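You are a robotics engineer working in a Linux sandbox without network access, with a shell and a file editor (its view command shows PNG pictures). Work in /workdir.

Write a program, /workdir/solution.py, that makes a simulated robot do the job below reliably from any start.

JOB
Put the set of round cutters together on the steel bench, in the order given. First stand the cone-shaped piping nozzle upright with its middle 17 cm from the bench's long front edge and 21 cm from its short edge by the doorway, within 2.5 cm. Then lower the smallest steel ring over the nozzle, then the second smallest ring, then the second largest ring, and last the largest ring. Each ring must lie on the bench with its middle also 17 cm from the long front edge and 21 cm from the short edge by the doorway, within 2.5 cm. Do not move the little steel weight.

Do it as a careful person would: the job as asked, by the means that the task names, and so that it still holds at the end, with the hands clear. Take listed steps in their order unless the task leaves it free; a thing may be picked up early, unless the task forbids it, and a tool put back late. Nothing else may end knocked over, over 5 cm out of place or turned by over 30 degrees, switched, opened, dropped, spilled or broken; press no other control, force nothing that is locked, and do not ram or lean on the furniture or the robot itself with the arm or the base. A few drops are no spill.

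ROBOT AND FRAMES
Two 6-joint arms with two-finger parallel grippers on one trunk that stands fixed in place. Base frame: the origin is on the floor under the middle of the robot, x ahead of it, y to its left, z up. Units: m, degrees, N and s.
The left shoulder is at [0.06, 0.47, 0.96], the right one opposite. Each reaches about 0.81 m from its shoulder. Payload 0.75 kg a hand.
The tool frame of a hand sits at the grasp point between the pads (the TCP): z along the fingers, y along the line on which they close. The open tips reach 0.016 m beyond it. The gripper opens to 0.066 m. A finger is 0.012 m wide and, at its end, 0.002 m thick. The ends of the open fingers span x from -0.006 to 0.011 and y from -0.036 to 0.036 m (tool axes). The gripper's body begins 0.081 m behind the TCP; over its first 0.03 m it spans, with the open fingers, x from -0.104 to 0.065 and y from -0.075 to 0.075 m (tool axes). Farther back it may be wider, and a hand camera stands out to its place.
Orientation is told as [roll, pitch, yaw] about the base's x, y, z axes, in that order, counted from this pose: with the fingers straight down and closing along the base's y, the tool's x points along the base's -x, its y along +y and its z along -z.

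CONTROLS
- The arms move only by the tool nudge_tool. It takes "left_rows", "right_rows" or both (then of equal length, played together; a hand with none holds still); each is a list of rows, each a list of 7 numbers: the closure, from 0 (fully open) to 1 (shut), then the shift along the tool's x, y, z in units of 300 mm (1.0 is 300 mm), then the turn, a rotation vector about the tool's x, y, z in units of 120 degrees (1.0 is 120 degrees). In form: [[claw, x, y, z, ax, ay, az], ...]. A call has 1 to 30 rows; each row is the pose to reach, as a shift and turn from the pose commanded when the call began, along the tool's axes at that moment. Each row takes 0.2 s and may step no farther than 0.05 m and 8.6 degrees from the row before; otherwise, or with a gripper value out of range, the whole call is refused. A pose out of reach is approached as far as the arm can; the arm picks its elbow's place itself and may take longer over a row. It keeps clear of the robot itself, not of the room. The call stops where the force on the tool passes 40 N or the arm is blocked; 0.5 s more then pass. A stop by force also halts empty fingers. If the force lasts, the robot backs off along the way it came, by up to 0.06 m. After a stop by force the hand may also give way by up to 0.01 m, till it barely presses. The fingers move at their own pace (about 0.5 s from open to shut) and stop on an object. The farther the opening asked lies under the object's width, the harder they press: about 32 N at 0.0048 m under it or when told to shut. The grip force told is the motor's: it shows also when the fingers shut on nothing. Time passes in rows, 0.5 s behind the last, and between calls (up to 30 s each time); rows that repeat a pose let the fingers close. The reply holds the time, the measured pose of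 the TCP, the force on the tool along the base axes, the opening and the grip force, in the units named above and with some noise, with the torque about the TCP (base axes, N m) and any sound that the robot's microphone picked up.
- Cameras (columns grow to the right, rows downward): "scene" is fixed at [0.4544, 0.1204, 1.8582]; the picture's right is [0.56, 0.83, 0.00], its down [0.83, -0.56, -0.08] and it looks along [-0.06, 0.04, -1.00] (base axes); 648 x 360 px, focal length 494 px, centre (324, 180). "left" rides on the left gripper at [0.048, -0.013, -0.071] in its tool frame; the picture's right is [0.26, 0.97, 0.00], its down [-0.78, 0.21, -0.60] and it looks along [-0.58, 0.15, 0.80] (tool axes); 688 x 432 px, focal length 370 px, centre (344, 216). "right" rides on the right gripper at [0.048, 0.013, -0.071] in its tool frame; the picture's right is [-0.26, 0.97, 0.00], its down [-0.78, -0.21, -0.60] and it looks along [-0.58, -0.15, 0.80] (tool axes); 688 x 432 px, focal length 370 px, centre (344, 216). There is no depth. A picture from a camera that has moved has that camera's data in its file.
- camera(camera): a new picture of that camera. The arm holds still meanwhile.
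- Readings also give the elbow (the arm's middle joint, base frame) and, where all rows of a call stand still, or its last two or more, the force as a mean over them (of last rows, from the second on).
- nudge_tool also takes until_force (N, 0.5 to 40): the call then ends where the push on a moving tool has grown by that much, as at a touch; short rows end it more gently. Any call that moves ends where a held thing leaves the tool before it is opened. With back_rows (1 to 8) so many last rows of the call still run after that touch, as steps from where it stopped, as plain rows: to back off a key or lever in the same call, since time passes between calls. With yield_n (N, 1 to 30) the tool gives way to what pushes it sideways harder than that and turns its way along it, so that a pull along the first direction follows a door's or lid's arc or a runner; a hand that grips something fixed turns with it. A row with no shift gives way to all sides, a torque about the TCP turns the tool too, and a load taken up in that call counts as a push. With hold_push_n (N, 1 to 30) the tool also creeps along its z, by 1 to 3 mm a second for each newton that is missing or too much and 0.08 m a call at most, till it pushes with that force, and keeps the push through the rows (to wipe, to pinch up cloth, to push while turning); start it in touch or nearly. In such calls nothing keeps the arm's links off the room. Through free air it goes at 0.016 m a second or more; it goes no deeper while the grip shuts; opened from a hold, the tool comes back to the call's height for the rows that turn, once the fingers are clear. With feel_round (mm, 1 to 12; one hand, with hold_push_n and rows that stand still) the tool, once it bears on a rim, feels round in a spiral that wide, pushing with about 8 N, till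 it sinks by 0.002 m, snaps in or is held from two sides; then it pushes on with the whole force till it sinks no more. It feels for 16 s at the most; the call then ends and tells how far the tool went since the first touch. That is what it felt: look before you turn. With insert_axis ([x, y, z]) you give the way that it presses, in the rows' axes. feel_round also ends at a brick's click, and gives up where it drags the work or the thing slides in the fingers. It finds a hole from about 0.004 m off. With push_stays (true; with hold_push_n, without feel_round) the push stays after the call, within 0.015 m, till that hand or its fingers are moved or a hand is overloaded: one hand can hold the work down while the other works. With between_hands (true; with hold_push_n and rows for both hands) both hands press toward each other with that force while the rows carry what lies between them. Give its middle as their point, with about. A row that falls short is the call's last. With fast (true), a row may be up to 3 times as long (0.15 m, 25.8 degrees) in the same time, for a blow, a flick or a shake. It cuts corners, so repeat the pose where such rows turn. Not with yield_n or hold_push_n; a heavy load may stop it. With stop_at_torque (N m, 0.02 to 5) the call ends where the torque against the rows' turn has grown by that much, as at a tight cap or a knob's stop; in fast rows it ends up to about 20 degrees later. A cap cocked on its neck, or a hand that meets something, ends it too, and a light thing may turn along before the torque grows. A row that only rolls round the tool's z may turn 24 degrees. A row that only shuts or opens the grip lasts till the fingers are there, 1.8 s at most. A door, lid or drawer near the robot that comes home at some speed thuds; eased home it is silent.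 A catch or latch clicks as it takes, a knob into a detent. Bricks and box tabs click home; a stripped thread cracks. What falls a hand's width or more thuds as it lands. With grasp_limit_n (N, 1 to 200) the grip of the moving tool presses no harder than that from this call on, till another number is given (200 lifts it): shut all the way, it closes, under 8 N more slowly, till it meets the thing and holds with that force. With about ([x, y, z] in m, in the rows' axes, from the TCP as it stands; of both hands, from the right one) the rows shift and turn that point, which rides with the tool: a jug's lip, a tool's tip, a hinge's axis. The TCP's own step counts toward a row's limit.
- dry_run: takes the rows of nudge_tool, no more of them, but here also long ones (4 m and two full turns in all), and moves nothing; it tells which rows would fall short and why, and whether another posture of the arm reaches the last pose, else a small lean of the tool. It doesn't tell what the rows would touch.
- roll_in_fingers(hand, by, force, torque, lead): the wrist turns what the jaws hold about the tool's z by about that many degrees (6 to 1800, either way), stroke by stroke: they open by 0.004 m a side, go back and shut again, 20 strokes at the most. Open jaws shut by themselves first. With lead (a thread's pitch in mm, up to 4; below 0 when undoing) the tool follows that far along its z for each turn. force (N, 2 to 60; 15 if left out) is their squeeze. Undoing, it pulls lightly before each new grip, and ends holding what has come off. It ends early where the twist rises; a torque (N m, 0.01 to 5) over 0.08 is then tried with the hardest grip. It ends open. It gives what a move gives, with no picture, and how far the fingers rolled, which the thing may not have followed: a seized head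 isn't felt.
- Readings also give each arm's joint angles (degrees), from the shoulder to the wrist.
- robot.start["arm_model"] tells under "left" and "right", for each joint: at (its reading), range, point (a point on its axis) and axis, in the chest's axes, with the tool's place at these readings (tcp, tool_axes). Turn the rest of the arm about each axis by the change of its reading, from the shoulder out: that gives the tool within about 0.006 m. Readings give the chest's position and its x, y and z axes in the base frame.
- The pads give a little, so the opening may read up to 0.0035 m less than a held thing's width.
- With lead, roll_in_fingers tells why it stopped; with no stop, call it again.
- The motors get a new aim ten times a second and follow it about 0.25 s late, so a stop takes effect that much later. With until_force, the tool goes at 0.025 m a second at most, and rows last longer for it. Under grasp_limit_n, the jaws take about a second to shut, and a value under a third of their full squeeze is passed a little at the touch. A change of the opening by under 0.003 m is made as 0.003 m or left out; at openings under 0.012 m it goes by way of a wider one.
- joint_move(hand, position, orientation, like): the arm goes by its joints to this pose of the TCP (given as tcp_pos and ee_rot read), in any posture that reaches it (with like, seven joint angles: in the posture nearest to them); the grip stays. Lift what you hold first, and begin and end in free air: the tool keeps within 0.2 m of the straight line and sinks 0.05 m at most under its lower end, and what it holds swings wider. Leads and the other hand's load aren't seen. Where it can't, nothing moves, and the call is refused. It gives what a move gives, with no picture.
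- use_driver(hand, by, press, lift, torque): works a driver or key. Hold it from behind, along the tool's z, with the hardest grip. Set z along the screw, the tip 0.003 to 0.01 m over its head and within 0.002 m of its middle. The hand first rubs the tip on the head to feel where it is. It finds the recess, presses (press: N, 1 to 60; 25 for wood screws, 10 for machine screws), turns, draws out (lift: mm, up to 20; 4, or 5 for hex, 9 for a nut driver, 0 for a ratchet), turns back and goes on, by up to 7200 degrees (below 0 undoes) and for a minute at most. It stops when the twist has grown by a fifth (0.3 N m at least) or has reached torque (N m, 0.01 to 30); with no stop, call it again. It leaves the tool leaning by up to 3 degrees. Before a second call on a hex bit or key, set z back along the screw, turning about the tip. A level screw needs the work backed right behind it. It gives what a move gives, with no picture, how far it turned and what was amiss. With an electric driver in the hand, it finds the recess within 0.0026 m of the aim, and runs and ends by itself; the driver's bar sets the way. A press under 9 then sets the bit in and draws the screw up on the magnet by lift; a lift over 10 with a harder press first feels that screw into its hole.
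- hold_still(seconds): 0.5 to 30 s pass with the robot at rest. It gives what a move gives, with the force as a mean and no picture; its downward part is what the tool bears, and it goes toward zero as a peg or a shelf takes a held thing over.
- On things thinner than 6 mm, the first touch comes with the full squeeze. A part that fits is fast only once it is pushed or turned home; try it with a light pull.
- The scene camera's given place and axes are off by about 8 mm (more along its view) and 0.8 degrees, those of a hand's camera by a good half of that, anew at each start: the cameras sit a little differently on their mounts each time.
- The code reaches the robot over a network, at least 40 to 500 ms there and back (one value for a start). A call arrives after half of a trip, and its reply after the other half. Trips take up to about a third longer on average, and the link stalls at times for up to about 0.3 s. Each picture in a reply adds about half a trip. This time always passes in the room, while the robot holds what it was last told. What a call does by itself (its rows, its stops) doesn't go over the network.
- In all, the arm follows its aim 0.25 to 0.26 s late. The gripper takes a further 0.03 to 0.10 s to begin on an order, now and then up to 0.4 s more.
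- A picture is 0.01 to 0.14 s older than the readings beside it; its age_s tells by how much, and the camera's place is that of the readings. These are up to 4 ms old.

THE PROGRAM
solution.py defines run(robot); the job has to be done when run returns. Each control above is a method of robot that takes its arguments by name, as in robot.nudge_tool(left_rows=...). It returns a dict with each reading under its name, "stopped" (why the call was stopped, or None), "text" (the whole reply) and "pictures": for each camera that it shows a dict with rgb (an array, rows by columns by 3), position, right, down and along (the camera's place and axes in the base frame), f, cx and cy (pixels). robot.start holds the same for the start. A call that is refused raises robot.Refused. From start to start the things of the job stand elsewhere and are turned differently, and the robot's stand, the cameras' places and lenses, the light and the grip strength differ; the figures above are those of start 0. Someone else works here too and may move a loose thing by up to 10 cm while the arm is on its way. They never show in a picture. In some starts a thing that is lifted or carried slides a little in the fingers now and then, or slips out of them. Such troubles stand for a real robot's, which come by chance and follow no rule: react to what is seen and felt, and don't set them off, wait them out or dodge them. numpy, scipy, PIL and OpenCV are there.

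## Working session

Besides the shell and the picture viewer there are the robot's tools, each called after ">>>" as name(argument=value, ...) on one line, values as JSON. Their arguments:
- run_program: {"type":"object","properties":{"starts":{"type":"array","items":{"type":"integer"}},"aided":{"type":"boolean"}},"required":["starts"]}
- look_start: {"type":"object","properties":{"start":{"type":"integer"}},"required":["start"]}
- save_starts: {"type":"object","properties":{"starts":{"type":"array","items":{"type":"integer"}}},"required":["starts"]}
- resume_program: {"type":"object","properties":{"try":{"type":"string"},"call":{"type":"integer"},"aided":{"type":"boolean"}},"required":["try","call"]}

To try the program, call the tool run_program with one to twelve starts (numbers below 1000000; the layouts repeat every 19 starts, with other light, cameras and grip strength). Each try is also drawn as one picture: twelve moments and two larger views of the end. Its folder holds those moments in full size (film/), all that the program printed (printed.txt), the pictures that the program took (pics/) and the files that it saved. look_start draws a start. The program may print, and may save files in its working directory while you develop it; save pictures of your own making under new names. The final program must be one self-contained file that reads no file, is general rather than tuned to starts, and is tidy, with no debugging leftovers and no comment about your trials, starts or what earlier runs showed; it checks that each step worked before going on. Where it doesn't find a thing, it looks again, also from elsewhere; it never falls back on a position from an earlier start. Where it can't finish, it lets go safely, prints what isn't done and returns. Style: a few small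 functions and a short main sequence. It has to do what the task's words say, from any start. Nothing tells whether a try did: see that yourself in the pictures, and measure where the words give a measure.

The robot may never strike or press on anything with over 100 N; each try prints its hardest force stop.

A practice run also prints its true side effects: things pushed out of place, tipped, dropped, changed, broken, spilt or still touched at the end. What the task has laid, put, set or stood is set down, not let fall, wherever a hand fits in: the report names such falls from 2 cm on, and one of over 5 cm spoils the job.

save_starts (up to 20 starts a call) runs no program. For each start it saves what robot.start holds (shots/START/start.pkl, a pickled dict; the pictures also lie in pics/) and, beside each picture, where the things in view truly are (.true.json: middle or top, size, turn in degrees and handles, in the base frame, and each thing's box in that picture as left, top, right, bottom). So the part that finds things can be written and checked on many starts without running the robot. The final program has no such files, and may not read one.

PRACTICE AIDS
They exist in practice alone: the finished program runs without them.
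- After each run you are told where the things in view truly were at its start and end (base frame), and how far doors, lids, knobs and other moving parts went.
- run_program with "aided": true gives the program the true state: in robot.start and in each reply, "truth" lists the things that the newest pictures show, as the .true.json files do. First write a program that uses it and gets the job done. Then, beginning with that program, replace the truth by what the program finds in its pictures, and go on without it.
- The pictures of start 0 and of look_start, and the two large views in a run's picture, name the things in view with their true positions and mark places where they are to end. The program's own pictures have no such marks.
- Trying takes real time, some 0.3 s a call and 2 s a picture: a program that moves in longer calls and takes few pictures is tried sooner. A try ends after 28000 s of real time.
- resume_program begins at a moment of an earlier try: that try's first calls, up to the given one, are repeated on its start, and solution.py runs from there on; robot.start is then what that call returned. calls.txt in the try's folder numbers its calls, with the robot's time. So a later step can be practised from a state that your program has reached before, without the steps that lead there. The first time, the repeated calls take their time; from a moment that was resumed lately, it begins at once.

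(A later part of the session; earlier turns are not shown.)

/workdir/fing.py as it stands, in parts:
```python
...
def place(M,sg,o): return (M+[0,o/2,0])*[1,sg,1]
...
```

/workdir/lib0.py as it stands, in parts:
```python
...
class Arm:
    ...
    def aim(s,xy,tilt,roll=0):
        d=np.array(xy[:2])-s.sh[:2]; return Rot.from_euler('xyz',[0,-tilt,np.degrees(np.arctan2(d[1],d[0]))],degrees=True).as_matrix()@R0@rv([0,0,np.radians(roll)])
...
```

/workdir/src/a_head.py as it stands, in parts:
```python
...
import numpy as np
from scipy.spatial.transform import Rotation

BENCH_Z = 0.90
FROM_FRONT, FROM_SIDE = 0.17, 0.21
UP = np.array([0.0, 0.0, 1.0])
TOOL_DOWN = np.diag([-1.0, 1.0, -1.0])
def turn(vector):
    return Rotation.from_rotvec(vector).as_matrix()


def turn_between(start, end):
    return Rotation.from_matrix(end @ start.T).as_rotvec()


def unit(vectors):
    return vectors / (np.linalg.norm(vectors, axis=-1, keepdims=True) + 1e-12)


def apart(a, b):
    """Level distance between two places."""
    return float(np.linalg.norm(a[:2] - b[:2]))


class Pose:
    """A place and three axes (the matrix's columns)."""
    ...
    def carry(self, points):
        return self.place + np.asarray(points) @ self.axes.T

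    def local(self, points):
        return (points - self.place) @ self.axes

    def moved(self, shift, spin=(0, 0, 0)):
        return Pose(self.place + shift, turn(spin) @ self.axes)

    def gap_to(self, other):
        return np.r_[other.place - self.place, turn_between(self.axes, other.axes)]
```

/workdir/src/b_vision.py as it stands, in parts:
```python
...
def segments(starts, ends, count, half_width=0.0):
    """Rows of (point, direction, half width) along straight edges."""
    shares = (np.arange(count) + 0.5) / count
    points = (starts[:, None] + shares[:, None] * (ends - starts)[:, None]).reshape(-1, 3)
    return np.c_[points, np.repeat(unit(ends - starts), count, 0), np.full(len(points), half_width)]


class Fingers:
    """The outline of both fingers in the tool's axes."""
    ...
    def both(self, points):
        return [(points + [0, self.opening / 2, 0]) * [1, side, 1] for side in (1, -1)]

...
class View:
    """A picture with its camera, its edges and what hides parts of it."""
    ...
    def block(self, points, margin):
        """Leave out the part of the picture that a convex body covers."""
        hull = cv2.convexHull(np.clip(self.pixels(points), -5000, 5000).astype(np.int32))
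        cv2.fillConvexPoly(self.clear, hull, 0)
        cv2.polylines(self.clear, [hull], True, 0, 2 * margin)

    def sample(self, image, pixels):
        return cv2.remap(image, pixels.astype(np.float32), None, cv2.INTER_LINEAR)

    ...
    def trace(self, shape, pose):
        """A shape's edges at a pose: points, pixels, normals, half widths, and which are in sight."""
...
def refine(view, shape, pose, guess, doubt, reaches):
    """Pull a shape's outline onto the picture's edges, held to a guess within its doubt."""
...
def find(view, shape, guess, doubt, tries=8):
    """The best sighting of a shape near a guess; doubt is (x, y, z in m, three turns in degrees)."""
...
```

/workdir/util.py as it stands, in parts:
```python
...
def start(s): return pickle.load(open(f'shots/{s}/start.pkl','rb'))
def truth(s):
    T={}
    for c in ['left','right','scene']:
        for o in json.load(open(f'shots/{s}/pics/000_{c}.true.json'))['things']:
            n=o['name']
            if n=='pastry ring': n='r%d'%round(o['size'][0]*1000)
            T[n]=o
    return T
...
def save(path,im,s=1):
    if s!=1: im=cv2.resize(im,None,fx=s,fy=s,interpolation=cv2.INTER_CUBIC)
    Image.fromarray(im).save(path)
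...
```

View /workdir/pics/a.png

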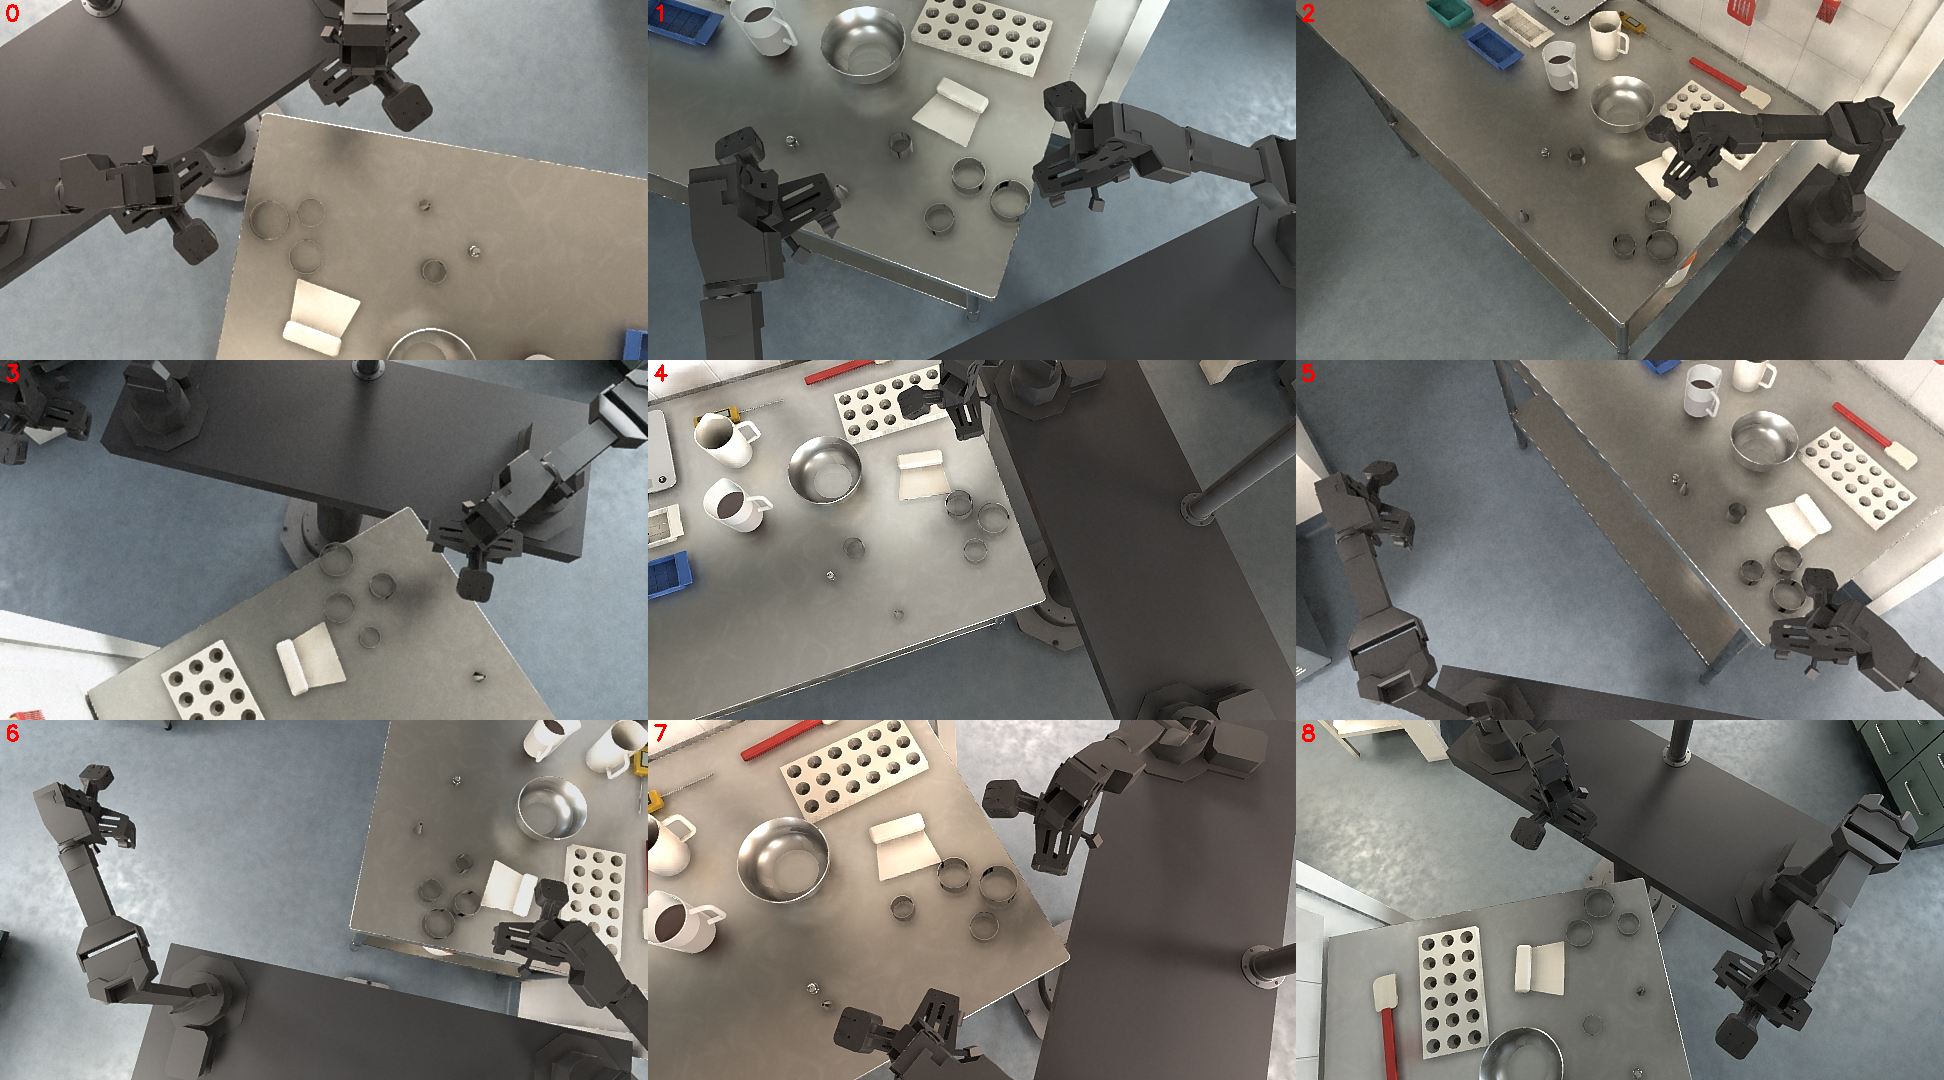

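View /workdir/pics/b.png

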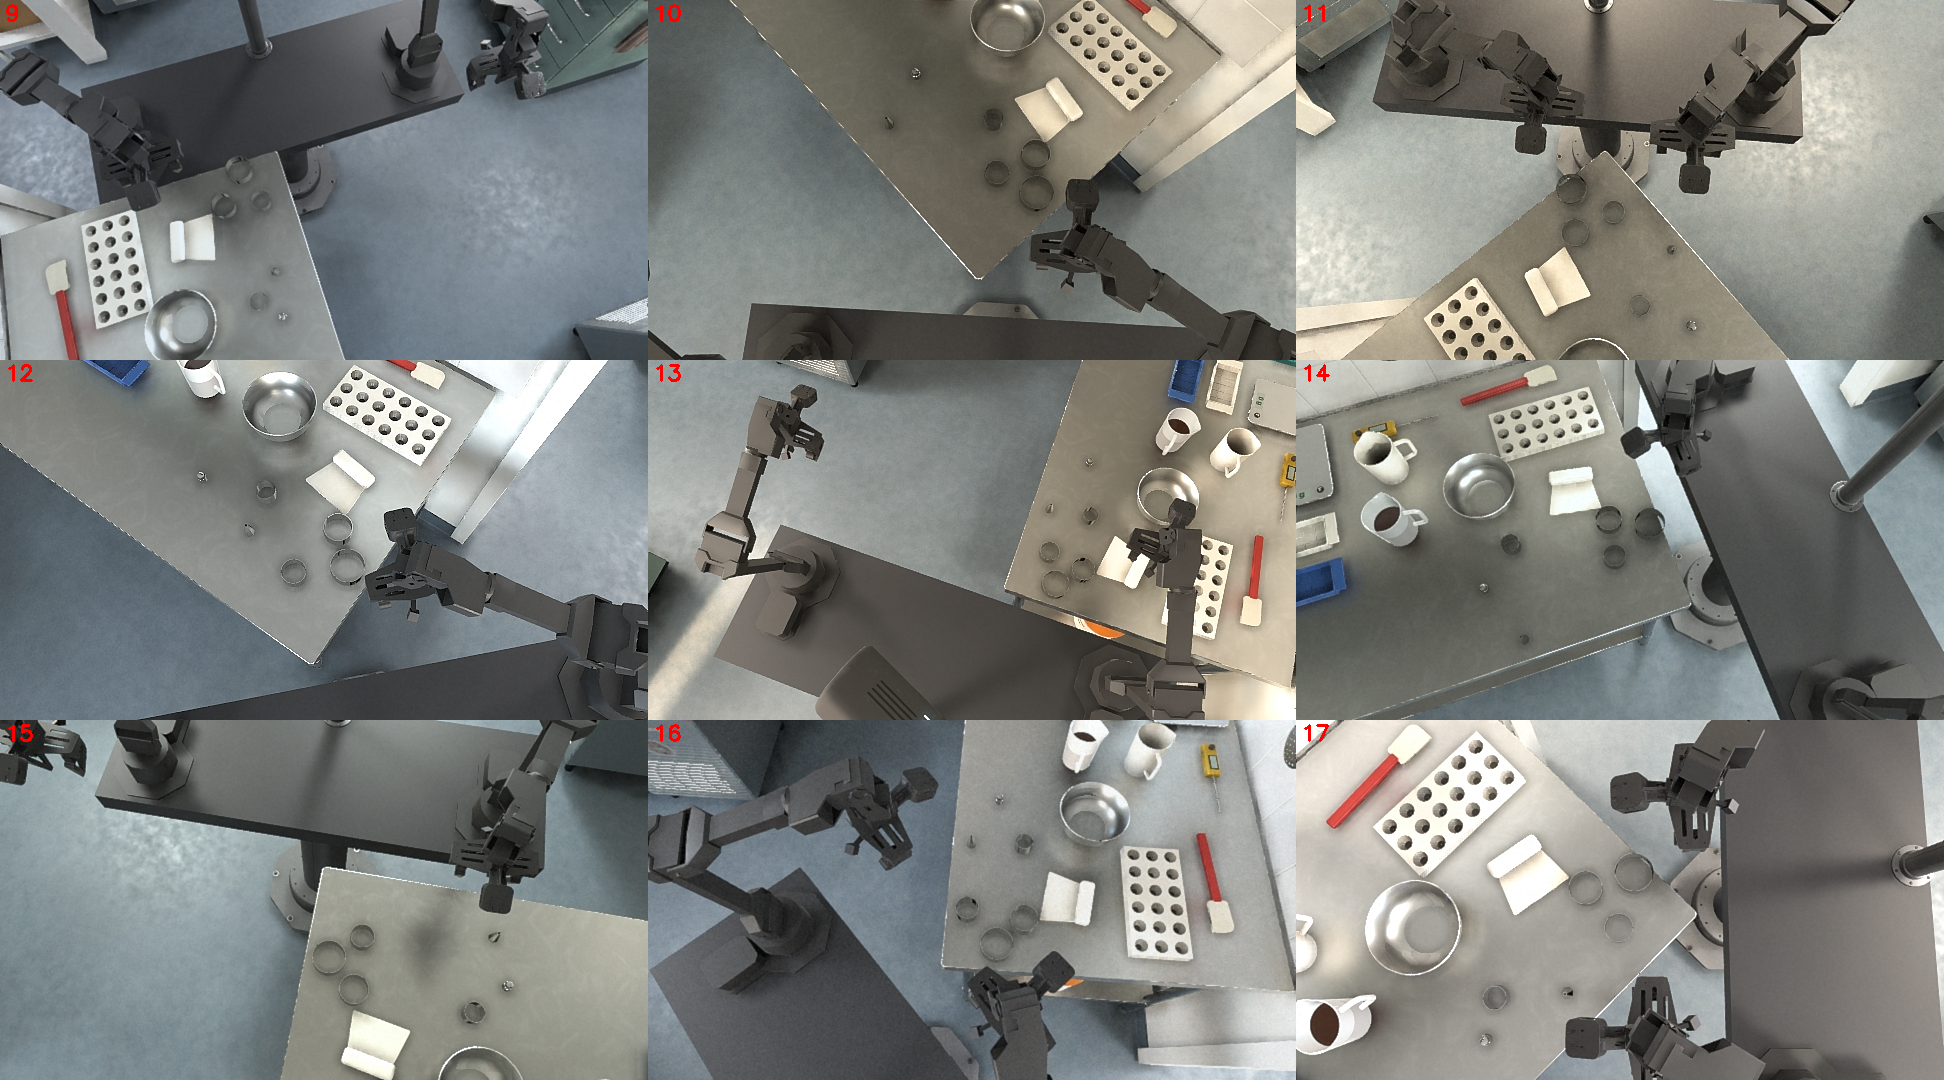

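>>> save_starts(starts=[20,21,22,23,24,25,26,27,28,29,30,31,32,33,34,35,36,37,38,39])

```text
shots/20: start.pkl, pics/000_scene.true.json, pics/000_right.true.json, pics/000_left.true.json
shots/21: start.pkl, pics/000_scene.true.json, pics/000_right.true.json, pics/000_left.true.json
shots/22: start.pkl, pics/000_scene.true.json, pics/000_right.true.json, pics/000_left.true.json
shots/23: start.pkl, pics/000_scene.true.json, pics/000_right.true.json, pics/000_left.true.json
shots/24: start.pkl, pics/000_scene.true.json, pics/000_right.true.json, pics/000_left.true.json
shots/25: start.pkl, pics/000_scene.true.json, pics/000_right.true.json, pics/000_left.true.json
shots/26: start.pkl, pics/000_scene.true.json, pics/000_right.true.json, pics/000_left.true.json
shots/27: start.pkl, pics/000_scene.true.json, pics/000_right.true.json, pics/000_left.true.json
shots/28: start.pkl, pics/000_scene.true.json, pics/000_right.true.json, pics/000_left.true.json
shots/29: start.pkl, pics/000_scene.true.json, pics/000_right.true.json, pics/000_left.true.json
shots/30: start.pkl, pics/000_scene.true.json, pics/000_right.true.json, pics/000_left.true.json
shots/31: start.pkl, pics/000_scene.true.json, pics/000_right.true.json, pics/000_left.true.json
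shots/32: start.pkl, pics/000_scene.true.json, pics/000_right.true.json, pics/000_left.true.json
shots/33: start.pkl, pics/000_scene.true.json, pics/000_right.true.json, pics/000_left.true.json
shots/34: start.pkl, pics/000_scene.true.json, pics/000_right.true.json, pics/000_left.true.json
shots/35: start.pkl, pics/000_scene.true.json, pics/000_right.true.json, pics/000_left.true.json
shots/36: start.pkl, pics/000_scene.true.json, pics/000_right.true.json, pics/000_left.true.json
shots/37: start.pkl, pics/000_scene.true.json, pics/000_right.true.json, pics/000_left.true.json
shots/38: start.pkl, pics/000_scene.true.json, pics/000_right.true.json, pics/000_left.true.json
shots/39: start.pkl, pics/000_scene.true.json, pics/000_right.true.json, pics/000_left.true.json
```

>>> save_starts(starts=[40,41,42,43,44,45,46,47,48,49,50,51,52,53,54,55,56,57,58,59])

```text
shots/40: start.pkl, pics/000_scene.true.json, pics/000_right.true.json, pics/000_left.true.json
shots/41: start.pkl, pics/000_scene.true.json, pics/000_right.true.json, pics/000_left.true.json
shots/42: start.pkl, pics/000_scene.true.json, pics/000_right.true.json, pics/000_left.true.json
shots/43: start.pkl, pics/000_scene.true.json, pics/000_right.true.json, pics/000_left.true.json
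shots/44: start.pkl, pics/000_scene.true.json, pics/000_right.true.json, pics/000_left.true.json
shots/45: start.pkl, pics/000_scene.true.json, pics/000_right.true.json, pics/000_left.true.json
shots/46: start.pkl, pics/000_scene.true.json, pics/000_right.true.json, pics/000_left.true.json
shots/47: start.pkl, pics/000_scene.true.json, pics/000_right.true.json, pics/000_left.true.json
shots/48: start.pkl, pics/000_scene.true.json, pics/000_right.true.json, pics/000_left.true.json
shots/49: start.pkl, pics/000_scene.true.json, pics/000_right.true.json, pics/000_left.true.json
shots/50: start.pkl, pics/000_scene.true.json, pics/000_right.true.json, pics/000_left.true.json
shots/51: start.pkl, pics/000_scene.true.json, pics/000_right.true.json, pics/000_left.true.json
shots/52: start.pkl, pics/000_scene.true.json, pics/000_right.true.json, pics/000_left.true.json
shots/53: start.pkl, pics/000_scene.true.json, pics/000_right.true.json, pics/000_left.true.json
shots/54: start.pkl, pics/000_scene.true.json, pics/000_right.true.json, pics/000_left.true.json
shots/55: start.pkl, pics/000_scene.true.json, pics/000_right.true.json, pics/000_left.true.json
shots/56: start.pkl, pics/000_scene.true.json, pics/000_right.true.json, pics/000_left.true.json
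shots/57: start.pkl, pics/000_scene.true.json, pics/000_right.true.json, pics/000_left.true.json
shots/58: start.pkl, pics/000_scene.true.json, pics/000_right.true.json, pics/000_left.true.json
shots/59: start.pkl, pics/000_scene.true.json, pics/000_right.true.json, pics/000_left.true.json
```

```bash
cd /workdir && cat offs.py; python3 - <<'E'
from util import *
for s in range(20):
    d=start(s); T=truth(s); b=T['main bench']; a=np.radians(b['yaw']); 
    ex=np.array([np.cos(a),np.sin(a)]); ey=np.array([-ex[1],ex[0]])
    c=np.array(b['top'][:2])-.4*ex-.77*ey; g=c+.17*ex+.21*ey
    print(s,b['yaw'],c.round(3),g.round(3),'L',np.round(d['left_tcp_pos'],2),np.round(d['left_ee_rot']),'R',np.round(d['right_tcp_pos'],2),np.round(d['right_ee_rot']))
    print('    ',{k[:6]:tuple((np.array([(np.array(T[k]['centre'][:2])-c)@ey,(np.array(T[k]['centre'][:2])-c)@ex])*1000).round().astype(int).tolist()) for k in ['star piping nozzle','r44','r54','r64','r74','test weight','mixing bowl','bench scraper'] if k in T})
E
```

```text
import pickle,numpy as np,sys
from util import *
from lib0 import *
class Rb: pass
rows=[]
for s in (0,5,14):
    logs,P=pickle.load(open(f'runs/005_start{s}/data.pkl','rb'))
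    rb=Rb(); rb.start=start(s)
    for h,log in zip(('left','right'),logs):
        A=Arm(rb,h); prev=None
        for l in log:
            A.r=l['r']; q=A.ik(*A.pose()); qc=A.ik(l['cp'],l['cR'])
            if prev is not None: rows.append((s,h[0],np.linalg.norm(A.pose()[0][:2]-A.sh[:2]),q,q-prev,q-qc))
            prev=q
for j,name in ((1,'shoulder'),(3,'elbow'),(5,'wrist'),(0,'waist')):
    for sg in(1,-1):
        L=sorted([(r[2],r[5][j],r[4][j],r[0]) for r in rows if r[4][j]*sg>1])
        print(name,sg,' '.join('%.2f:%.1f'%(a,b) for a,b,c,d in L))
ims=[]
for s in (0,5,14):
    logs,P=pickle.load(open(f'runs/005_start{s}/data.pkl','rb'))
    ims.append([p['rgb'] for p in P])
save('pics/a.png',np.vstack([np.hstack([ims[0][i],ims[0][i+1]]) for i in (1,3,7,9)]))
save('pics/b.png',np.vstack([np.hstack([ims[k][i],ims[k][i+1]]) for k,i in ((1,1),(1,3),(2,1),(2,3))]))
0 -45.0 [0.212 0.141] [0.48 0.17] L [0.31 0.28 1.16] [ 0.  0. -0.] R [ 0.29 -0.04  1.09] [-1.  0.  0.]
     {'star p': (346, 127), 'r44': (378, 248), 'r54': (130, 180), 'r64': (136, 263), 'r74': (55, 208), 'test w': (450, 198), 'bench ': (181, 374)}
1 -45.0 [0.212 0.141] [0.48 0.17] L [0.36 0.36 1.15] [ 0.  0. -0.] R [ 0.29 -0.03  1.09] [-1.  0.  0.]
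     {'star p': (337, 90), 'r44': (269, 215), 'r54': (142, 100), 'r64': (122, 201), 'r74': (32, 179), 'test w': (472, 150), 'bench ': (203, 326)}
2 -90.0 [0.25 0.1 ] [ 0.46 -0.07] L [0.36 0.68 1.08] [-1.  2.  0.] R [ 0.31 -0.17  1.09] [-0.  0.  0.]
     {'star p': (351, 23), 'r44': (381, 229), 'r54': (120, 132), 'r64': (120, 252), 'r74': (55, 192), 'test w': (450, 182), 'mixing': (390, 412), 'bench ': (181, 358)}Traceback (most recent call last):
  File "<stdin>", line 3, in <module>
KeyError: 'main bench'
```

```bash
cd /workdir && cat >> util.py <<'E'
def corner_of(b):
    a=np.radians(b['yaw']); ex=np.array([np.cos(a),np.sin(a)]); ey=np.array([-ex[1],ex[0]])
    c=np.array(b['top'][:2])-.4*ex-.77*ey; return c,ey,ex
E
python3 - <<'E'
from util import *
for L in range(19):
  for s in range(L,60,19):
    d=start(s); T=truth(s); b=T.get('main bench')
    print(s,b and (b['yaw'],corner_of(b)[0].round(3).tolist()),'L',np.round(d['left_tcp_pos'],2),'R',np.round(d['right_tcp_pos'],2),[T[k]['centre'][:2] for k in ('star piping nozzle','r44','r74') if k in T])
E
```

```text
0 (-45.0, [0.212, 0.141]) L [0.31 0.28 1.16] R [ 0.29 -0.04  1.09] [[0.546, 0.296], [0.654, 0.233], [0.398, 0.033]]
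19 (-45.0, [0.212, 0.141]) L [0.25 0.78 1.08] R [ 0.29 -0.05  1.09] [[0.546, 0.296], [0.654, 0.233], [0.398, 0.033]]
38 (-45.0, [0.212, 0.141]) L [0.25 0.78 1.08] R [ 0.29 -0.04  1.09] [[0.546, 0.296], [0.654, 0.233], [0.398, 0.033]]
57 None L [0.39 0.32 1.09] R [ 0.3  -0.47  1.16] [[0.546, 0.296], [0.654, 0.233], [0.398, 0.033]]
1 (-45.0, [0.212, 0.141]) L [0.36 0.36 1.15] R [ 0.29 -0.03  1.09] [[0.513, 0.316], [0.554, 0.179], [0.361, 0.038]]
20 None L [0.31 0.28 1.13] R [ 0.3  -0.47  1.16] [[0.513, 0.316], [0.554, 0.179], [0.361, 0.038]]
39 None L [0.28 0.31 1.13] R [ 0.29 -0.03  1.09] [[0.513, 0.316], [0.554, 0.179], [0.361, 0.038]]
58 None L [0.41 0.39 1.09] R [ 0.29 -0.02  1.09] [[0.513, 0.316], [0.554, 0.179], [0.361, 0.038]]
2 (-90.0, [0.25, 0.1]) L [0.36 0.68 1.08] R [ 0.31 -0.17  1.09] [[0.601, 0.077], [0.631, -0.129], [0.305, -0.092]]
21 (-90.0, [0.25, 0.1]) L [0.36 0.68 1.08] R [ 0.34 -0.24  1.09] [[0.601, 0.077], [0.631, -0.129], [0.305, -0.092]]
40 (-90.0, [0.25, 0.1]) L [0.36 0.68 1.08] R [ 0.35 -0.23  1.09] [[0.601, 0.077], [0.631, -0.129], [0.305, -0.092]]
59 (-90.0, [0.25, 0.1]) L [0.36 0.68 1.08] R [ 0.3  -0.19  1.09] [[0.601, 0.077], [0.631, -0.129], [0.305, -0.092]]
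3 None L [0.32 0.27 1.09] R [ 0.3  -0.47  1.16] [[0.513, 0.388], [0.491, 0.152], [0.349, 0.046]]
22 (-45.0, [0.177, 0.176]) L [0.17 0.71 1.12] R [ 0.3  -0.47  1.16] [[0.513, 0.388], [0.491, 0.152], [0.349, 0.046]]
41 (-45.0, [0.177, 0.176]) L [0.3  0.3  1.16] R [ 0.29 -0.02  1.09] [[0.513, 0.388], [0.491, 0.152], [0.349, 0.046]]
4 (-90.0, [0.25, 0.1]) L [0.37 0.66 1.08] R [ 0.32 -0.27  1.13] [[0.58, 0.024], [0.633, -0.154], [0.305, -0.117]]
23 None L [0.37 0.66 1.08] R [ 0.35 -0.27  1.09] [[0.58, 0.024], [0.633, -0.154], [0.305, -0.117]]
42 None L [0.37 0.66 1.08] R [ 0.38 -0.29  1.09] [[0.58, 0.024], [0.633, -0.154], [0.305, -0.117]]
5 None L [0.36 0.68 1.08] R [ 0.26 -0.12  1.09] [[0.685, 0.11], [0.636, -0.023], [0.44, -0.15]]
24 None L [0.27 0.1  1.09] R [ 0.3  -0.18  1.09] [[0.685, 0.11], [0.636, -0.023], [0.44, -0.15]]
43 (-45.0, [0.318, -0.106]) L [0.36 0.68 1.08] R [ 0.3  -0.18  1.14] [[0.685, 0.11], [0.636, -0.022], [0.44, -0.15]]
6 None L [0.36 0.69 1.08] R [ 0.3  -0.19  1.09] [[0.594, 0.023], [0.522, -0.103], [0.355, -0.064]]
25 None L [0.36 0.69 1.08] R [ 0.26 -0.12  1.09] [[0.594, 0.023], [0.522, -0.103], [0.355, -0.064]]
44 None L [0.36 0.69 1.08] R [ 0.26 -0.13  1.09] [[0.594, 0.023], [0.522, -0.103], [0.355, -0.064]]
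7 None L [0.36 0.33 1.09] R [ 0.29 -0.02  1.09] [[0.586, 0.319], [0.513, 0.107], [0.35, 0.011]]
26 None L [0.32 0.27 1.13] R [ 0.29 -0.05  1.09] [[0.586, 0.319], [0.513, 0.107], [0.35, 0.011]]
45 None L [0.34 0.32 1.09] R [ 0.29 -0.04  1.09] [[0.586, 0.319], [0.513, 0.107], [0.35, 0.011]]
8 (-45.0, [0.212, 0.141]) L [0.39 0.45 1.12] R [ 0.29 -0.03  1.09] [[0.459, 0.291], [0.582, 0.24], [0.34, 0.091]]
27 (-45.0, [0.212, 0.141]) L [0.35 0.31 1.09] R [ 0.3  -0.47  1.16] [[0.459, 0.291], [0.582, 0.24], [0.34, 0.091]]
46 (-45.0, [0.212, 0.141]) L [0.36 0.43 1.14] R [ 0.29 -0.02  1.09] [[0.459, 0.291], [0.582, 0.24], [0.34, 0.091]]
9 None L [0.3  0.47 1.15] R [ 0.28 -0.31  1.15] [[0.535, -0.154], [0.594, -0.215], [0.231, -0.17]]
28 (-90.0, [0.2, -0.05]) L [0.4  0.47 1.12] R [ 0.31 -0.37  1.12] [[0.535, -0.154], [0.594, -0.215], [0.231, -0.17]]
47 (-90.0, [0.2, -0.05]) L [0.3  0.47 1.16] R [ 0.28 -0.31  1.17] [[0.535, -0.154], [0.594, -0.215], [0.231, -0.17]]
10 None L [0.22 0.69 1.15] R [ 0.29 -0.05  1.09] [[0.588, 0.328], [0.61, 0.091], [0.442, -0.011]]
29 None L [0.27 0.76 1.09] R [ 0.29 -0.03  1.09] [[0.588, 0.328], [0.61, 0.091], [0.442, -0.011]]
48 (-45.0, [0.248, 0.106]) L [0.27 0.76 1.09] R [ 0.28 -0.07  1.09] [[0.588, 0.328], [0.61, 0.091], [0.442, -0.011]]
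11 None L [0.34 0.24 1.09] R [ 0.29 -0.03  1.09] [[0.52, 0.252], [0.652, 0.185], [0.399, 0.0]]
30 None L [0.3  0.19 1.12] R [ 0.28 -0.07  1.09] [[0.52, 0.252], [0.652, 0.186], [0.399, 0.0]]
49 None L [0.28 0.21 1.15] R [ 0.29 -0.05  1.09] [[0.52, 0.252], [0.652, 0.185], [0.399, 0.0]]
12 None L [0.22 0.69 1.12] R [ 0.29 -0.05  1.08] [[0.525, 0.229], [0.607, 0.177], [0.4, 0.031]]
31 None L [0.35 0.23 1.08] R [ 0.29 -0.04  1.08] [[0.525, 0.229], [0.607, 0.177], [0.4, 0.031]]
50 None L [0.35 0.23 1.08] R [ 0.29 -0.05  1.08] [[0.525, 0.229], [0.607, 0.177], [0.4, 0.031]]
13 (-90.0, [0.2, -0.1]) L [0.3  0.47 1.16] R [ 0.3  -0.4   1.17] [[0.468, -0.152], [0.483, -0.268], [0.255, -0.231]]
32 None L [0.4  0.47 1.13] R [ 0.3  -0.39  1.13] [[0.468, -0.152], [0.483, -0.268], [0.255, -0.231]]
51 (-90.0, [0.2, -0.1]) L [0.4  0.47 1.09] R [ 0.36 -0.47  1.1 ] [[0.468, -0.152], [0.483, -0.268], [0.255, -0.231]]
14 (-90.0, [0.3, 0.15]) L [0.35 0.7  1.08] R [ 0.26 -0.12  1.09] [[0.693, 0.102], [0.662, -0.124], [0.33, -0.067]]
33 None L [0.27 0.1  1.09] R [ 0.32 -0.16  1.09] [[0.693, 0.102], [0.662, -0.124], [0.33, -0.067]]
52 (-90.0, [0.3, 0.15]) L [0.35 0.7  1.08] R [ 0.3  -0.19  1.09] [[0.693, 0.102], [0.662, -0.124], [0.33, -0.067]]
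15 None L [0.35 0.37 1.09] R [ 0.3  -0.47  1.16] [[0.407, 0.465], [0.586, 0.428], [0.524, 0.105]]
34 None L [0.3  0.4  1.13] R [ 0.3  -0.47  1.16] [[0.407, 0.465], [0.586, 0.428], [0.524, 0.105]]
53 None L [0.33 0.41 1.14] R [ 0.3  -0.47  1.16] [[0.407, 0.465], [0.586, 0.428], [0.524, 0.105]]
16 None L [0.32 0.32 1.16] R [ 0.29 -0.04  1.09] [[0.54, 0.332], [0.635, 0.242], [0.408, 0.094]]
35 None L [0.34 0.32 1.13] R [ 0.3  -0.47  1.16] [[0.54, 0.332], [0.635, 0.242], [0.408, 0.094]]
54 None L [0.28 0.22 1.16] R [ 0.29 -0.02  1.09] [[0.54, 0.332], [0.635, 0.242], [0.408, 0.094]]
17 None L [0.36 0.3  1.09] R [ 0.29 -0.03  1.09] [[0.499, 0.256], [0.63, 0.264], [0.373, 0.029]]
36 None L [0.28 0.22 1.14] R [ 0.29 -0.05  1.09] [[0.499, 0.256], [0.63, 0.264], [0.373, 0.029]]
55 None L [0.27 0.23 1.16] R [ 0.3  -0.47  1.16] [[0.499, 0.256], [0.63, 0.264], [0.373, 0.029]]
18 None L [0.39 0.38 1.09] R [ 0.29 -0.04  1.09] [[0.588, 0.322], [0.651, 0.235], [0.419, 0.052]]
37 None L [0.31 0.28 1.16] R [ 0.29 -0.04  1.09] [[0.588, 0.322], [0.651, 0.235], [0.419, 0.052]]
56 None L [0.31 0.28 1.09] R [ 0.29 -0.03  1.09] [[0.588, 0.322], [0.651, 0.235], [0.419, 0.052]]
```

```bash
cd /workdir && cat > src/c_arm.py <<'E'


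# ---------------------------------------------------------------- the arms

def box(xs, ys, zs):
    return np.array([[x, y, z] for x in xs for y in ys for z in zs]) / 1000


def upright(yaw, tilt):
    """Tool axes with the fingers leaning outward by tilt toward the heading yaw (degrees)."""
    return Rotation.from_euler('xyz', [0, -tilt, yaw], degrees=True).as_matrix() @ TOOL_DOWN


class Arm:
    """One arm: its model, its readings, and moves that allow for its soft joints."""
    UPPER, FORE, HAND, SPAN = 0.306, 0.300, 0.200, 0.066
    BODY = [box((-22, 22), (-76, 76), (-96, -72)), box((40, 62), (-26, 26), (-92, -71)),
            box((-113, -20), (-24, 24), (-135, -92)), box((-35, 40), (-40, 40), (-200, -96))]
    # Degrees that a joint rests beyond its command: at no reach, and more per metre of reach.
    SAG = np.array([[0, 0.15, 0.5, 0, -0.05, 0], [0, 2.3, 0, 0, 0, 0]])
    PLAY = np.array([[0.2, 0.0, 0.55, 0.2, 0.3, 0.2], [0, 2.1, 0, 0, 0, 0]])

    def __init__(self, robot, side):
        self.robot, self.side, self.reading = robot, side, robot.start
        model = robot.start['arm_model'][side]
        chest = Pose(robot.start['chest position'], np.array(robot.start['chest axes']).T)
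        self.used = [index for index, axis in enumerate(model['axis']) if any(axis)]
        self.zero = np.array(model['at'])[self.used]
        self.axes = unit(np.array(model['axis'])[self.used] @ chest.axes.T)
        self.pivots = chest.carry(np.array(model['point'])[self.used])
        self.home = chest @ Pose(model['tcp'], Rotation.from_matrix(np.array(model['tool_axes']).T).as_matrix())
        self.shoulder = self.pivots[1]
        self.learnt = {1: np.zeros(6), -1: np.zeros(6)}
        self.ways, self.claw, self.aim = np.ones(6, int), 0.0, None
        self.lens_shift = np.zeros(3)

    def read(self, name):
        return np.array(self.reading[f'{self.side}_{name}'], float)

    @property
    def tool(self):
        return Pose(self.read('tcp_pos'), Rotation.from_euler('xyz', self.read('ee_rot'), degrees=True).as_matrix() @ TOOL_DOWN)

    @property
    def joints(self):
        return self.solve(self.tool, self.read('joint angles')[self.used])

    def chain(self, joints):
        """The tool's pose at these joint angles, the joints' places, and the tool's motion per degree of each."""
        link, places, axes = Pose(np.zeros(3)), [], []
        for angle, axis, pivot in zip(np.radians(joints - self.zero), self.axes, self.pivots):
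            places.append(link.carry(pivot))
            axes.append(link.axes @ axis)
            spin = turn(axis * angle)
            link = link @ Pose(pivot - spin @ pivot, spin)
        tool = link @ self.home
        return tool, np.array(places), np.radians(np.c_[np.cross(axes, tool.place - places), axes].T)

    def solve(self, pose, joints):
        """Joint angles for a pose, near the given ones."""
        for _ in range(25):
            tool, _, rates = self.chain(joints)
            step = np.linalg.solve(rates.T @ rates + 1e-9 * np.eye(6), rates.T @ tool.gap_to(pose))
            joints = joints + step / max(1, np.abs(step).max() / 12)
            if np.abs(step).max() < 1e-3:
                break
        return joints

    def ease(self, pose):
        """How far within the arm's stretch and its wrist's bend a pose lies; below 0 it is out of reach."""
        wrist = pose.place - self.HAND * pose.axes[:, 2] - self.shoulder
        far = np.linalg.norm(wrist)
        droop = np.arccos(min(1, (far ** 2 + self.FORE ** 2 - self.UPPER ** 2) / (2 * far * self.FORE)))
        forearm = turn(droop * unit(np.cross(UP, wrist))) @ wrist / far
        bend = np.degrees(np.arccos(forearm @ pose.axes[:, 2]))
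        return min((0.595 - far) / 0.05, (far - 0.2) / 0.05, (118 - bend) / 15, (bend - 15) / 15)

    def heading(self, place):
        return np.degrees(np.arctan2(*(place - self.shoulder)[1::-1]))

    def lag(self, pose, ways):
        """Degrees that each joint rests beyond its command when it has come each way."""
        reach = np.array([1, apart(pose.place, self.shoulder)])
        return reach @ self.SAG - ways * (reach @ self.PLAY) + np.where(ways > 0, self.learnt[1], self.learnt[-1])

    def jump(self, pose):
        """Go by the joints to a pose in free air."""
        angles = Rotation.from_matrix(pose.axes @ TOOL_DOWN).as_euler('xyz', degrees=True)
        self.reading = self.robot.joint_move(hand=self.side, position=pose.place.tolist(), orientation=angles.tolist())
        self.aim = self.tool if self.reading['stopped'] else pose

    def send(self, aims, **options):
        """Command a row for each pose; tells whether they all ran."""
        rows = [[self.claw, *(self.aim.local(aim.place) / 0.3).tolist(),
                 *(np.degrees(turn_between(self.aim.axes, aim.axes) @ self.aim.axes) / 120).tolist()] for aim in aims]
        self.reading = self.robot.nudge_tool(**{f'{self.side}_rows': rows}, **options)
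        self.aim = self.tool if self.reading['stopped'] else aims[-1]
        return not self.reading['stopped']

    def move(self, *poses, pace=0.03, learn=True, **options):
        """Go straight from pose to pose, leading each joint by its lag; tells whether nothing stopped it."""
        here, joints = self.tool, self.joints
        orders = self.solve(self.aim, joints)
        aims, driven = [self.aim], np.zeros(6, bool)
        for pose in poses:
            for step in between(here, pose, pace):
                wanted = self.solve(step, joints)
                driven = np.abs(wanted - joints) > 0.03
                self.ways = np.where(driven, np.sign(wanted - joints), self.ways).astype(int)
                orders = np.where(driven, wanted - self.lag(step, self.ways), orders)
                joints = np.where(driven, wanted, joints)
                aims += between(aims[-1], self.chain(orders)[0], 0.048)
            here = pose
        aims = aims[1:] + aims[-1:]
        if not all(self.send(aims[first:first + 30], **options) for first in range(0, len(aims), 30)):
            return False
        for way, learnt in self.learnt.items():
            learnt += learn * driven * (self.ways == way) * np.clip(self.joints - joints, -0.5, 0.5) * 0.7
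        return True

    def grip(self, opening, **options):
        """Open or shut the fingers on the spot; tells the opening that they came to."""
        self.claw = float(np.clip(1 - opening / self.SPAN, 0, 1))
        self.send([self.aim] * 4, **options)
        return float(self.read('opening'))

    def links(self):
        """Convex bodies that cover the arm."""
        _, places, _ = self.chain(self.joints)
        cube = box((-45, 45), (-45, 45), (-45, 45))
        limbs = [np.vstack([cube + places[a], cube + places[b]]) for a, b in ((0, 2), (2, 4))]
        return limbs + [self.tool.carry(part) for part in self.BODY + Fingers(self.read('opening')).both(Fingers.SOLID)]

    def calibrate(self, picture):
        """Find how the hand's camera sits, from the open fingers in its picture."""
        seen = find(View(picture), Fingers(self.SPAN), self.tool, [0.004, 0.004, 0.005, 0.01, 0.01, 0.01])
        self.lens_shift = -self.tool.local(seen.pose.place)

    def look(self):
        """A new picture from the hand, with the fingers left out."""
        view = View(self.robot.camera(camera=self.side)['pictures'][self.side], self.tool.axes @ self.lens_shift)
        for finger in Fingers(self.read('opening')).both(Fingers.SOLID):
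            view.block(self.tool.carry(finger), 4)
        return view


def between(start, end, pace):
    """Poses from start to end, at most pace and a few degrees apart."""
    gap = start.gap_to(end)
    count = int(np.ceil(max(np.linalg.norm(gap[:3]) / pace, np.linalg.norm(gap[3:]) / (2.8 * pace), 1e-6)))
    return [start.moved(gap[:3] * share, gap[3:] * share) for share in np.arange(1, count + 1) / count]
E
cat > src/d_scene.py <<'E'


# ---------------------------------------------------------------- the bench from above

def bench_grid(frame, xs, ys):
    return frame.carry(np.dstack([*np.meshgrid(xs, ys, indexing='ij'), np.zeros((len(xs), len(ys)))]))


def level_slopes(view, frame, steps):
    """The picture's slope along a frame's x and y on a square of the bench's plane, and what of it is in sight."""
    pixels = view.pixels(bench_grid(frame, steps, steps))
    slope, (by_x, by_y) = view.sample(view.slope, pixels), np.gradient(pixels, axis=(0, 1))
    size = np.linalg.norm(slope, axis=2, keepdims=True)
    level = unit(np.dstack([(slope * by_x).sum(2), (slope * by_y).sum(2)])) * size / np.hypot(size, 1)
    return level, view.sample(view.clear, pixels).astype(np.float32)


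def line_support(evidence, seen, length):
    """For a line from each cell along its row: how much of it is an edge, less any edge close inside it."""
    def along(cells):
        return cv2.blur(cells, (length, 1), anchor=(0, 0), borderType=cv2.BORDER_CONSTANT)
    support = along(cv2.dilate(np.float32(evidence), np.ones((2, 1))) * seen) / (along(seen) + 0.15)
    inside = np.roll(cv2.dilate(support, np.ones((50, 1)), anchor=(0, 0)), -4, 0)
    return support - inside


def find_corner(view):
    """The bench's corner, with x along its short edge and y along its front edge, or None."""
    steps, middle = np.arange(-0.75, 0.75, 0.0025), [0.4, 0, BENCH_Z]
    slope, seen = level_slopes(view, Pose(middle), steps)
    bearing = cv2.GaussianBlur(np.dstack([slope[..., 0] ** 2 - slope[..., 1] ** 2, 2 * slope.prod(2)]), (0, 0), 5) @ [1, 1j]
    votes = np.bincount(np.round(np.angle(bearing, deg=True)).astype(int).ravel() % 180, (seen * abs(bearing) ** 2).ravel())
    votes = ndimage.gaussian_filter1d(votes, 1.5, mode='wrap')
    peaks = np.flatnonzero(votes == ndimage.maximum_filter1d(votes, 5, mode='wrap'))
    best = 0.1, None
    for yaw in np.add.outer(peaks[np.argsort(-votes[peaks])[:4]] / 2, [0, 90, 180, 270]).ravel():
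        frame = Pose(middle, turn(UP * np.radians(yaw)))
        slope, seen = level_slopes(view, frame, steps)
        edge = unit(slope) ** 6 * slope ** 2
        front, side = line_support(edge[..., 0], seen, 170), line_support(edge[..., 1].T, seen.T, 130).T
        corners = bench_grid(frame, steps, steps)
        goals = corners + frame.axes @ [FROM_FRONT, FROM_SIDE, 0]
        usable = (corners[..., 0] > 0.1) & (goals[..., 0] > 0.25) & (goals[..., 0] < 0.8) & (frame.axes[0, :2].sum() > 0)
        scores = (np.minimum(front, side) + (front + side) / 2) / 2 * usable
        cell = np.unravel_index(scores.argmax(), scores.shape)
        best = max(best, (scores[cell], Pose(corners[cell], frame.axes)), key=lambda pair: pair[0])
    if best[1] is None:
        return None
    DEBUG['corner'] = best[0]
    return refine(view, Corner(), best[1], best[1], np.array([0.005, 0.005, 1e-4, 1e-4, 1e-4, 0.03]), (3, 2, 2)).pose


class Corner:
    """The outline of the bench's corner."""

    def outline(self, eye):
        return segments(np.zeros((2, 3)), np.diag([0.4, 0.5, 0])[:2], 100)
E
sed -i 's/^from scipy.spatial.transform import Rotation/from scipy import ndimage\nfrom scipy.spatial.transform import Rotation/' src/a_head.py
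cat > ts.py <<'E'
import sys,time,pickle,glob
from util import *
DEBUG={}
exec(''.join(open(f).read() for f in sorted(glob.glob('src/[a-d]_*.py'))))
class Rb: pass
def scene_view(s):
    rb=Rb(); rb.start=start(s); v=View(rb.start['pictures']['scene'])
    for h in('left','right'):
        for b in Arm(rb,h).links(): v.block(b,2)
    return v
def draw(view,items,s=2):
    im=cv2.resize(view.rgb,None,fx=s,fy=s,interpolation=cv2.INTER_CUBIC)
    im=np.where(cv2.resize(view.clear,None,fx=s,fy=s,interpolation=0)[...,None]>0,im,im//2+np.array([0,0,70],np.uint8))
    for shape,pose in items:
        pts,px,n,w,vis=view.trace(shape,pose)
        for p,v in zip(px,vis): cv2.circle(im,tuple(int(x) for x in (p+.5)*s),1 if s>1 else 0,(0,255,0) if v else (255,0,0),-1)
    return im
if __name__=='__main__':
    ims=[]
    for L in range(19):
      for s in range(L,60,19):
        t=time.time(); v=scene_view(s); c=find_corner(v)
        print(s,c and (c.place[:2].round(3),np.degrees(np.arctan2(c.axes[1,0],c.axes[0,0])).round(1),round(float(DEBUG['corner']),2)),round(time.time()-t,1),flush=True)
        if s<12: ims.append(draw(v,[(Corner(),c)] if c else [],1))
    save('pics/a.png',np.vstack([np.hstack(ims[i:i+3]) for i in range(0,12,3)]))
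E
python3 ts.py
```

```text
0 (array([0.218, 0.134]), np.float64(-44.1), 0.43) 3.3
19 (array([0.208, 0.125]), np.float64(-44.6), 0.32) 3.4
38 (array([0.216, 0.136]), np.float64(-45.4), 0.42) 3.3
57 (array([0.207, 0.138]), np.float64(-43.6), 0.57) 3.3
1 (array([0.199, 0.142]), np.float64(-44.5), 0.44) 3.2
20 (array([0.224, 0.141]), np.float64(-44.2), 0.42) 3.4
39 (array([0.206, 0.133]), np.float64(-45.1), 0.43) 3.4
58 (array([0.202, 0.13 ]), np.float64(-44.3), 0.45) 3.2
2 (array([0.226, 0.089]), np.float64(-89.5), 0.4) 3.2
21 (array([0.21 , 0.097]), np.float64(-91.0), 0.42) 3.3
40 (array([0.254, 0.09 ]), np.float64(-90.4), 0.49) 3.3
59 (array([0.222, 0.098]), np.float64(-89.7), 0.34) 3.2
3 (array([0.185, 0.156]), np.float64(-45.1), 0.43) 3.2
22 (array([0.177, 0.168]), np.float64(-45.3), 0.35) 3.2
41 (array([0.168, 0.166]), np.float64(-44.9), 0.46) 3.4
4 (array([0.25 , 0.102]), np.float64(-90.9), 0.56) 4.1
23 (array([0.2  , 0.109]), np.float64(1.0), 0.56) 3.0
42 (array([0.165, 0.116]), np.float64(0.4), 0.48) 2.3
5 (array([ 0.406, -0.017]), np.float64(-44.6), 0.22) 2.6
24 (array([ 0.316, -0.117]), np.float64(-45.1), 0.42) 2.3
43 (array([0.42 , 0.051]), np.float64(44.8), 0.3) 2.2
6 (array([0.159, 0.144]), np.float64(-0.4), 0.41) 2.1
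25 (array([0.295, 0.148]), np.float64(-89.4), 0.61) 2.2
44 (array([0.205, 0.142]), np.float64(0.2), 0.54) 2.2
7 (array([0.184, 0.119]), np.float64(-45.9), 0.3) 2.2
26 (array([0.179, 0.083]), np.float64(-43.7), 0.39) 3.3
45 (array([0.194, 0.119]), np.float64(-45.0), 0.29) 3.7
8 (array([0.209, 0.137]), np.float64(-45.6), 0.36) 3.2
27 (array([0.21 , 0.139]), np.float64(-44.3), 0.5) 3.0
46 (array([0.208, 0.138]), np.float64(-45.0), 0.34) 3.3
9 (array([ 0.204, -0.066]), np.float64(-90.7), 0.39) 3.5
28 (array([ 0.194, -0.046]), np.float64(-90.0), 0.43) 3.3
47 (array([0.16 , 0.025]), np.float64(-0.3), 0.55) 3.6
10 (array([0.252, 0.107]), np.float64(-45.7), 0.26) 3.4
29 (array([0.24 , 0.106]), np.float64(-45.1), 0.35) 3.5
48 (array([0.232, 0.1  ]), np.float64(-45.0), 0.36) 3.4
11 (array([0.287, 0.071]), np.float64(-44.7), 0.29) 3.3
30 (array([0.281, 0.077]), np.float64(-44.7), 0.35) 3.5
49 (array([0.372, 0.148]), np.float64(-45.1), 0.26) 3.4
12 (array([0.209, 0.122]), np.float64(-44.3), 0.45) 3.9
31 (array([0.209, 0.132]), np.float64(-44.6), 0.32) 3.4
50 (array([0.212, 0.136]), np.float64(-45.2), 0.51) 3.3
13 (array([ 0.172, -0.109]), np.float64(-0.0), 0.45) 2.9
32 (array([ 0.17, -0.03]), np.float64(-0.3), 0.58) 2.8
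51 (array([ 0.192, -0.091]), np.float64(-0.3), 0.49) 2.3
14 (array([0.211, 0.159]), np.float64(-1.0), 0.35) 2.2
33 (array([0.3  , 0.144]), np.float64(-88.6), 0.49) 2.3
52 (array([0.18 , 0.142]), np.float64(0.2), 0.41) 2.3
15 (array([0.298, 0.053]), np.float64(0.2), 0.54) 2.2
34 (array([0.298, 0.038]), np.float64(-0.4), 0.41) 2.3
53 (array([0.293, 0.059]), np.float64(0.1), 0.42) 2.5
16 (array([0.278, 0.152]), np.float64(-44.6), 0.31) 2.6
35 (array([0.299, 0.148]), np.float64(-44.4), 0.44) 2.9
54 (array([0.283, 0.132]), np.float64(-45.3), 0.38) 2.9
17 (array([0.247, 0.107]), np.float64(-44.8), 0.44) 3.1
36 (array([0.255, 0.108]), np.float64(-45.0), 0.29) 3.2
55 (array([0.238, 0.104]), np.float64(-45.2), 0.43) 3.3
18 (array([0.281, 0.129]), np.float64(-44.7), 0.37) 3.4
37 (array([0.297, 0.142]), np.float64(-45.3), 0.27) 4.0
56 (array([0.281, 0.132]), np.float64(-45.3), 0.3) 3.4
```

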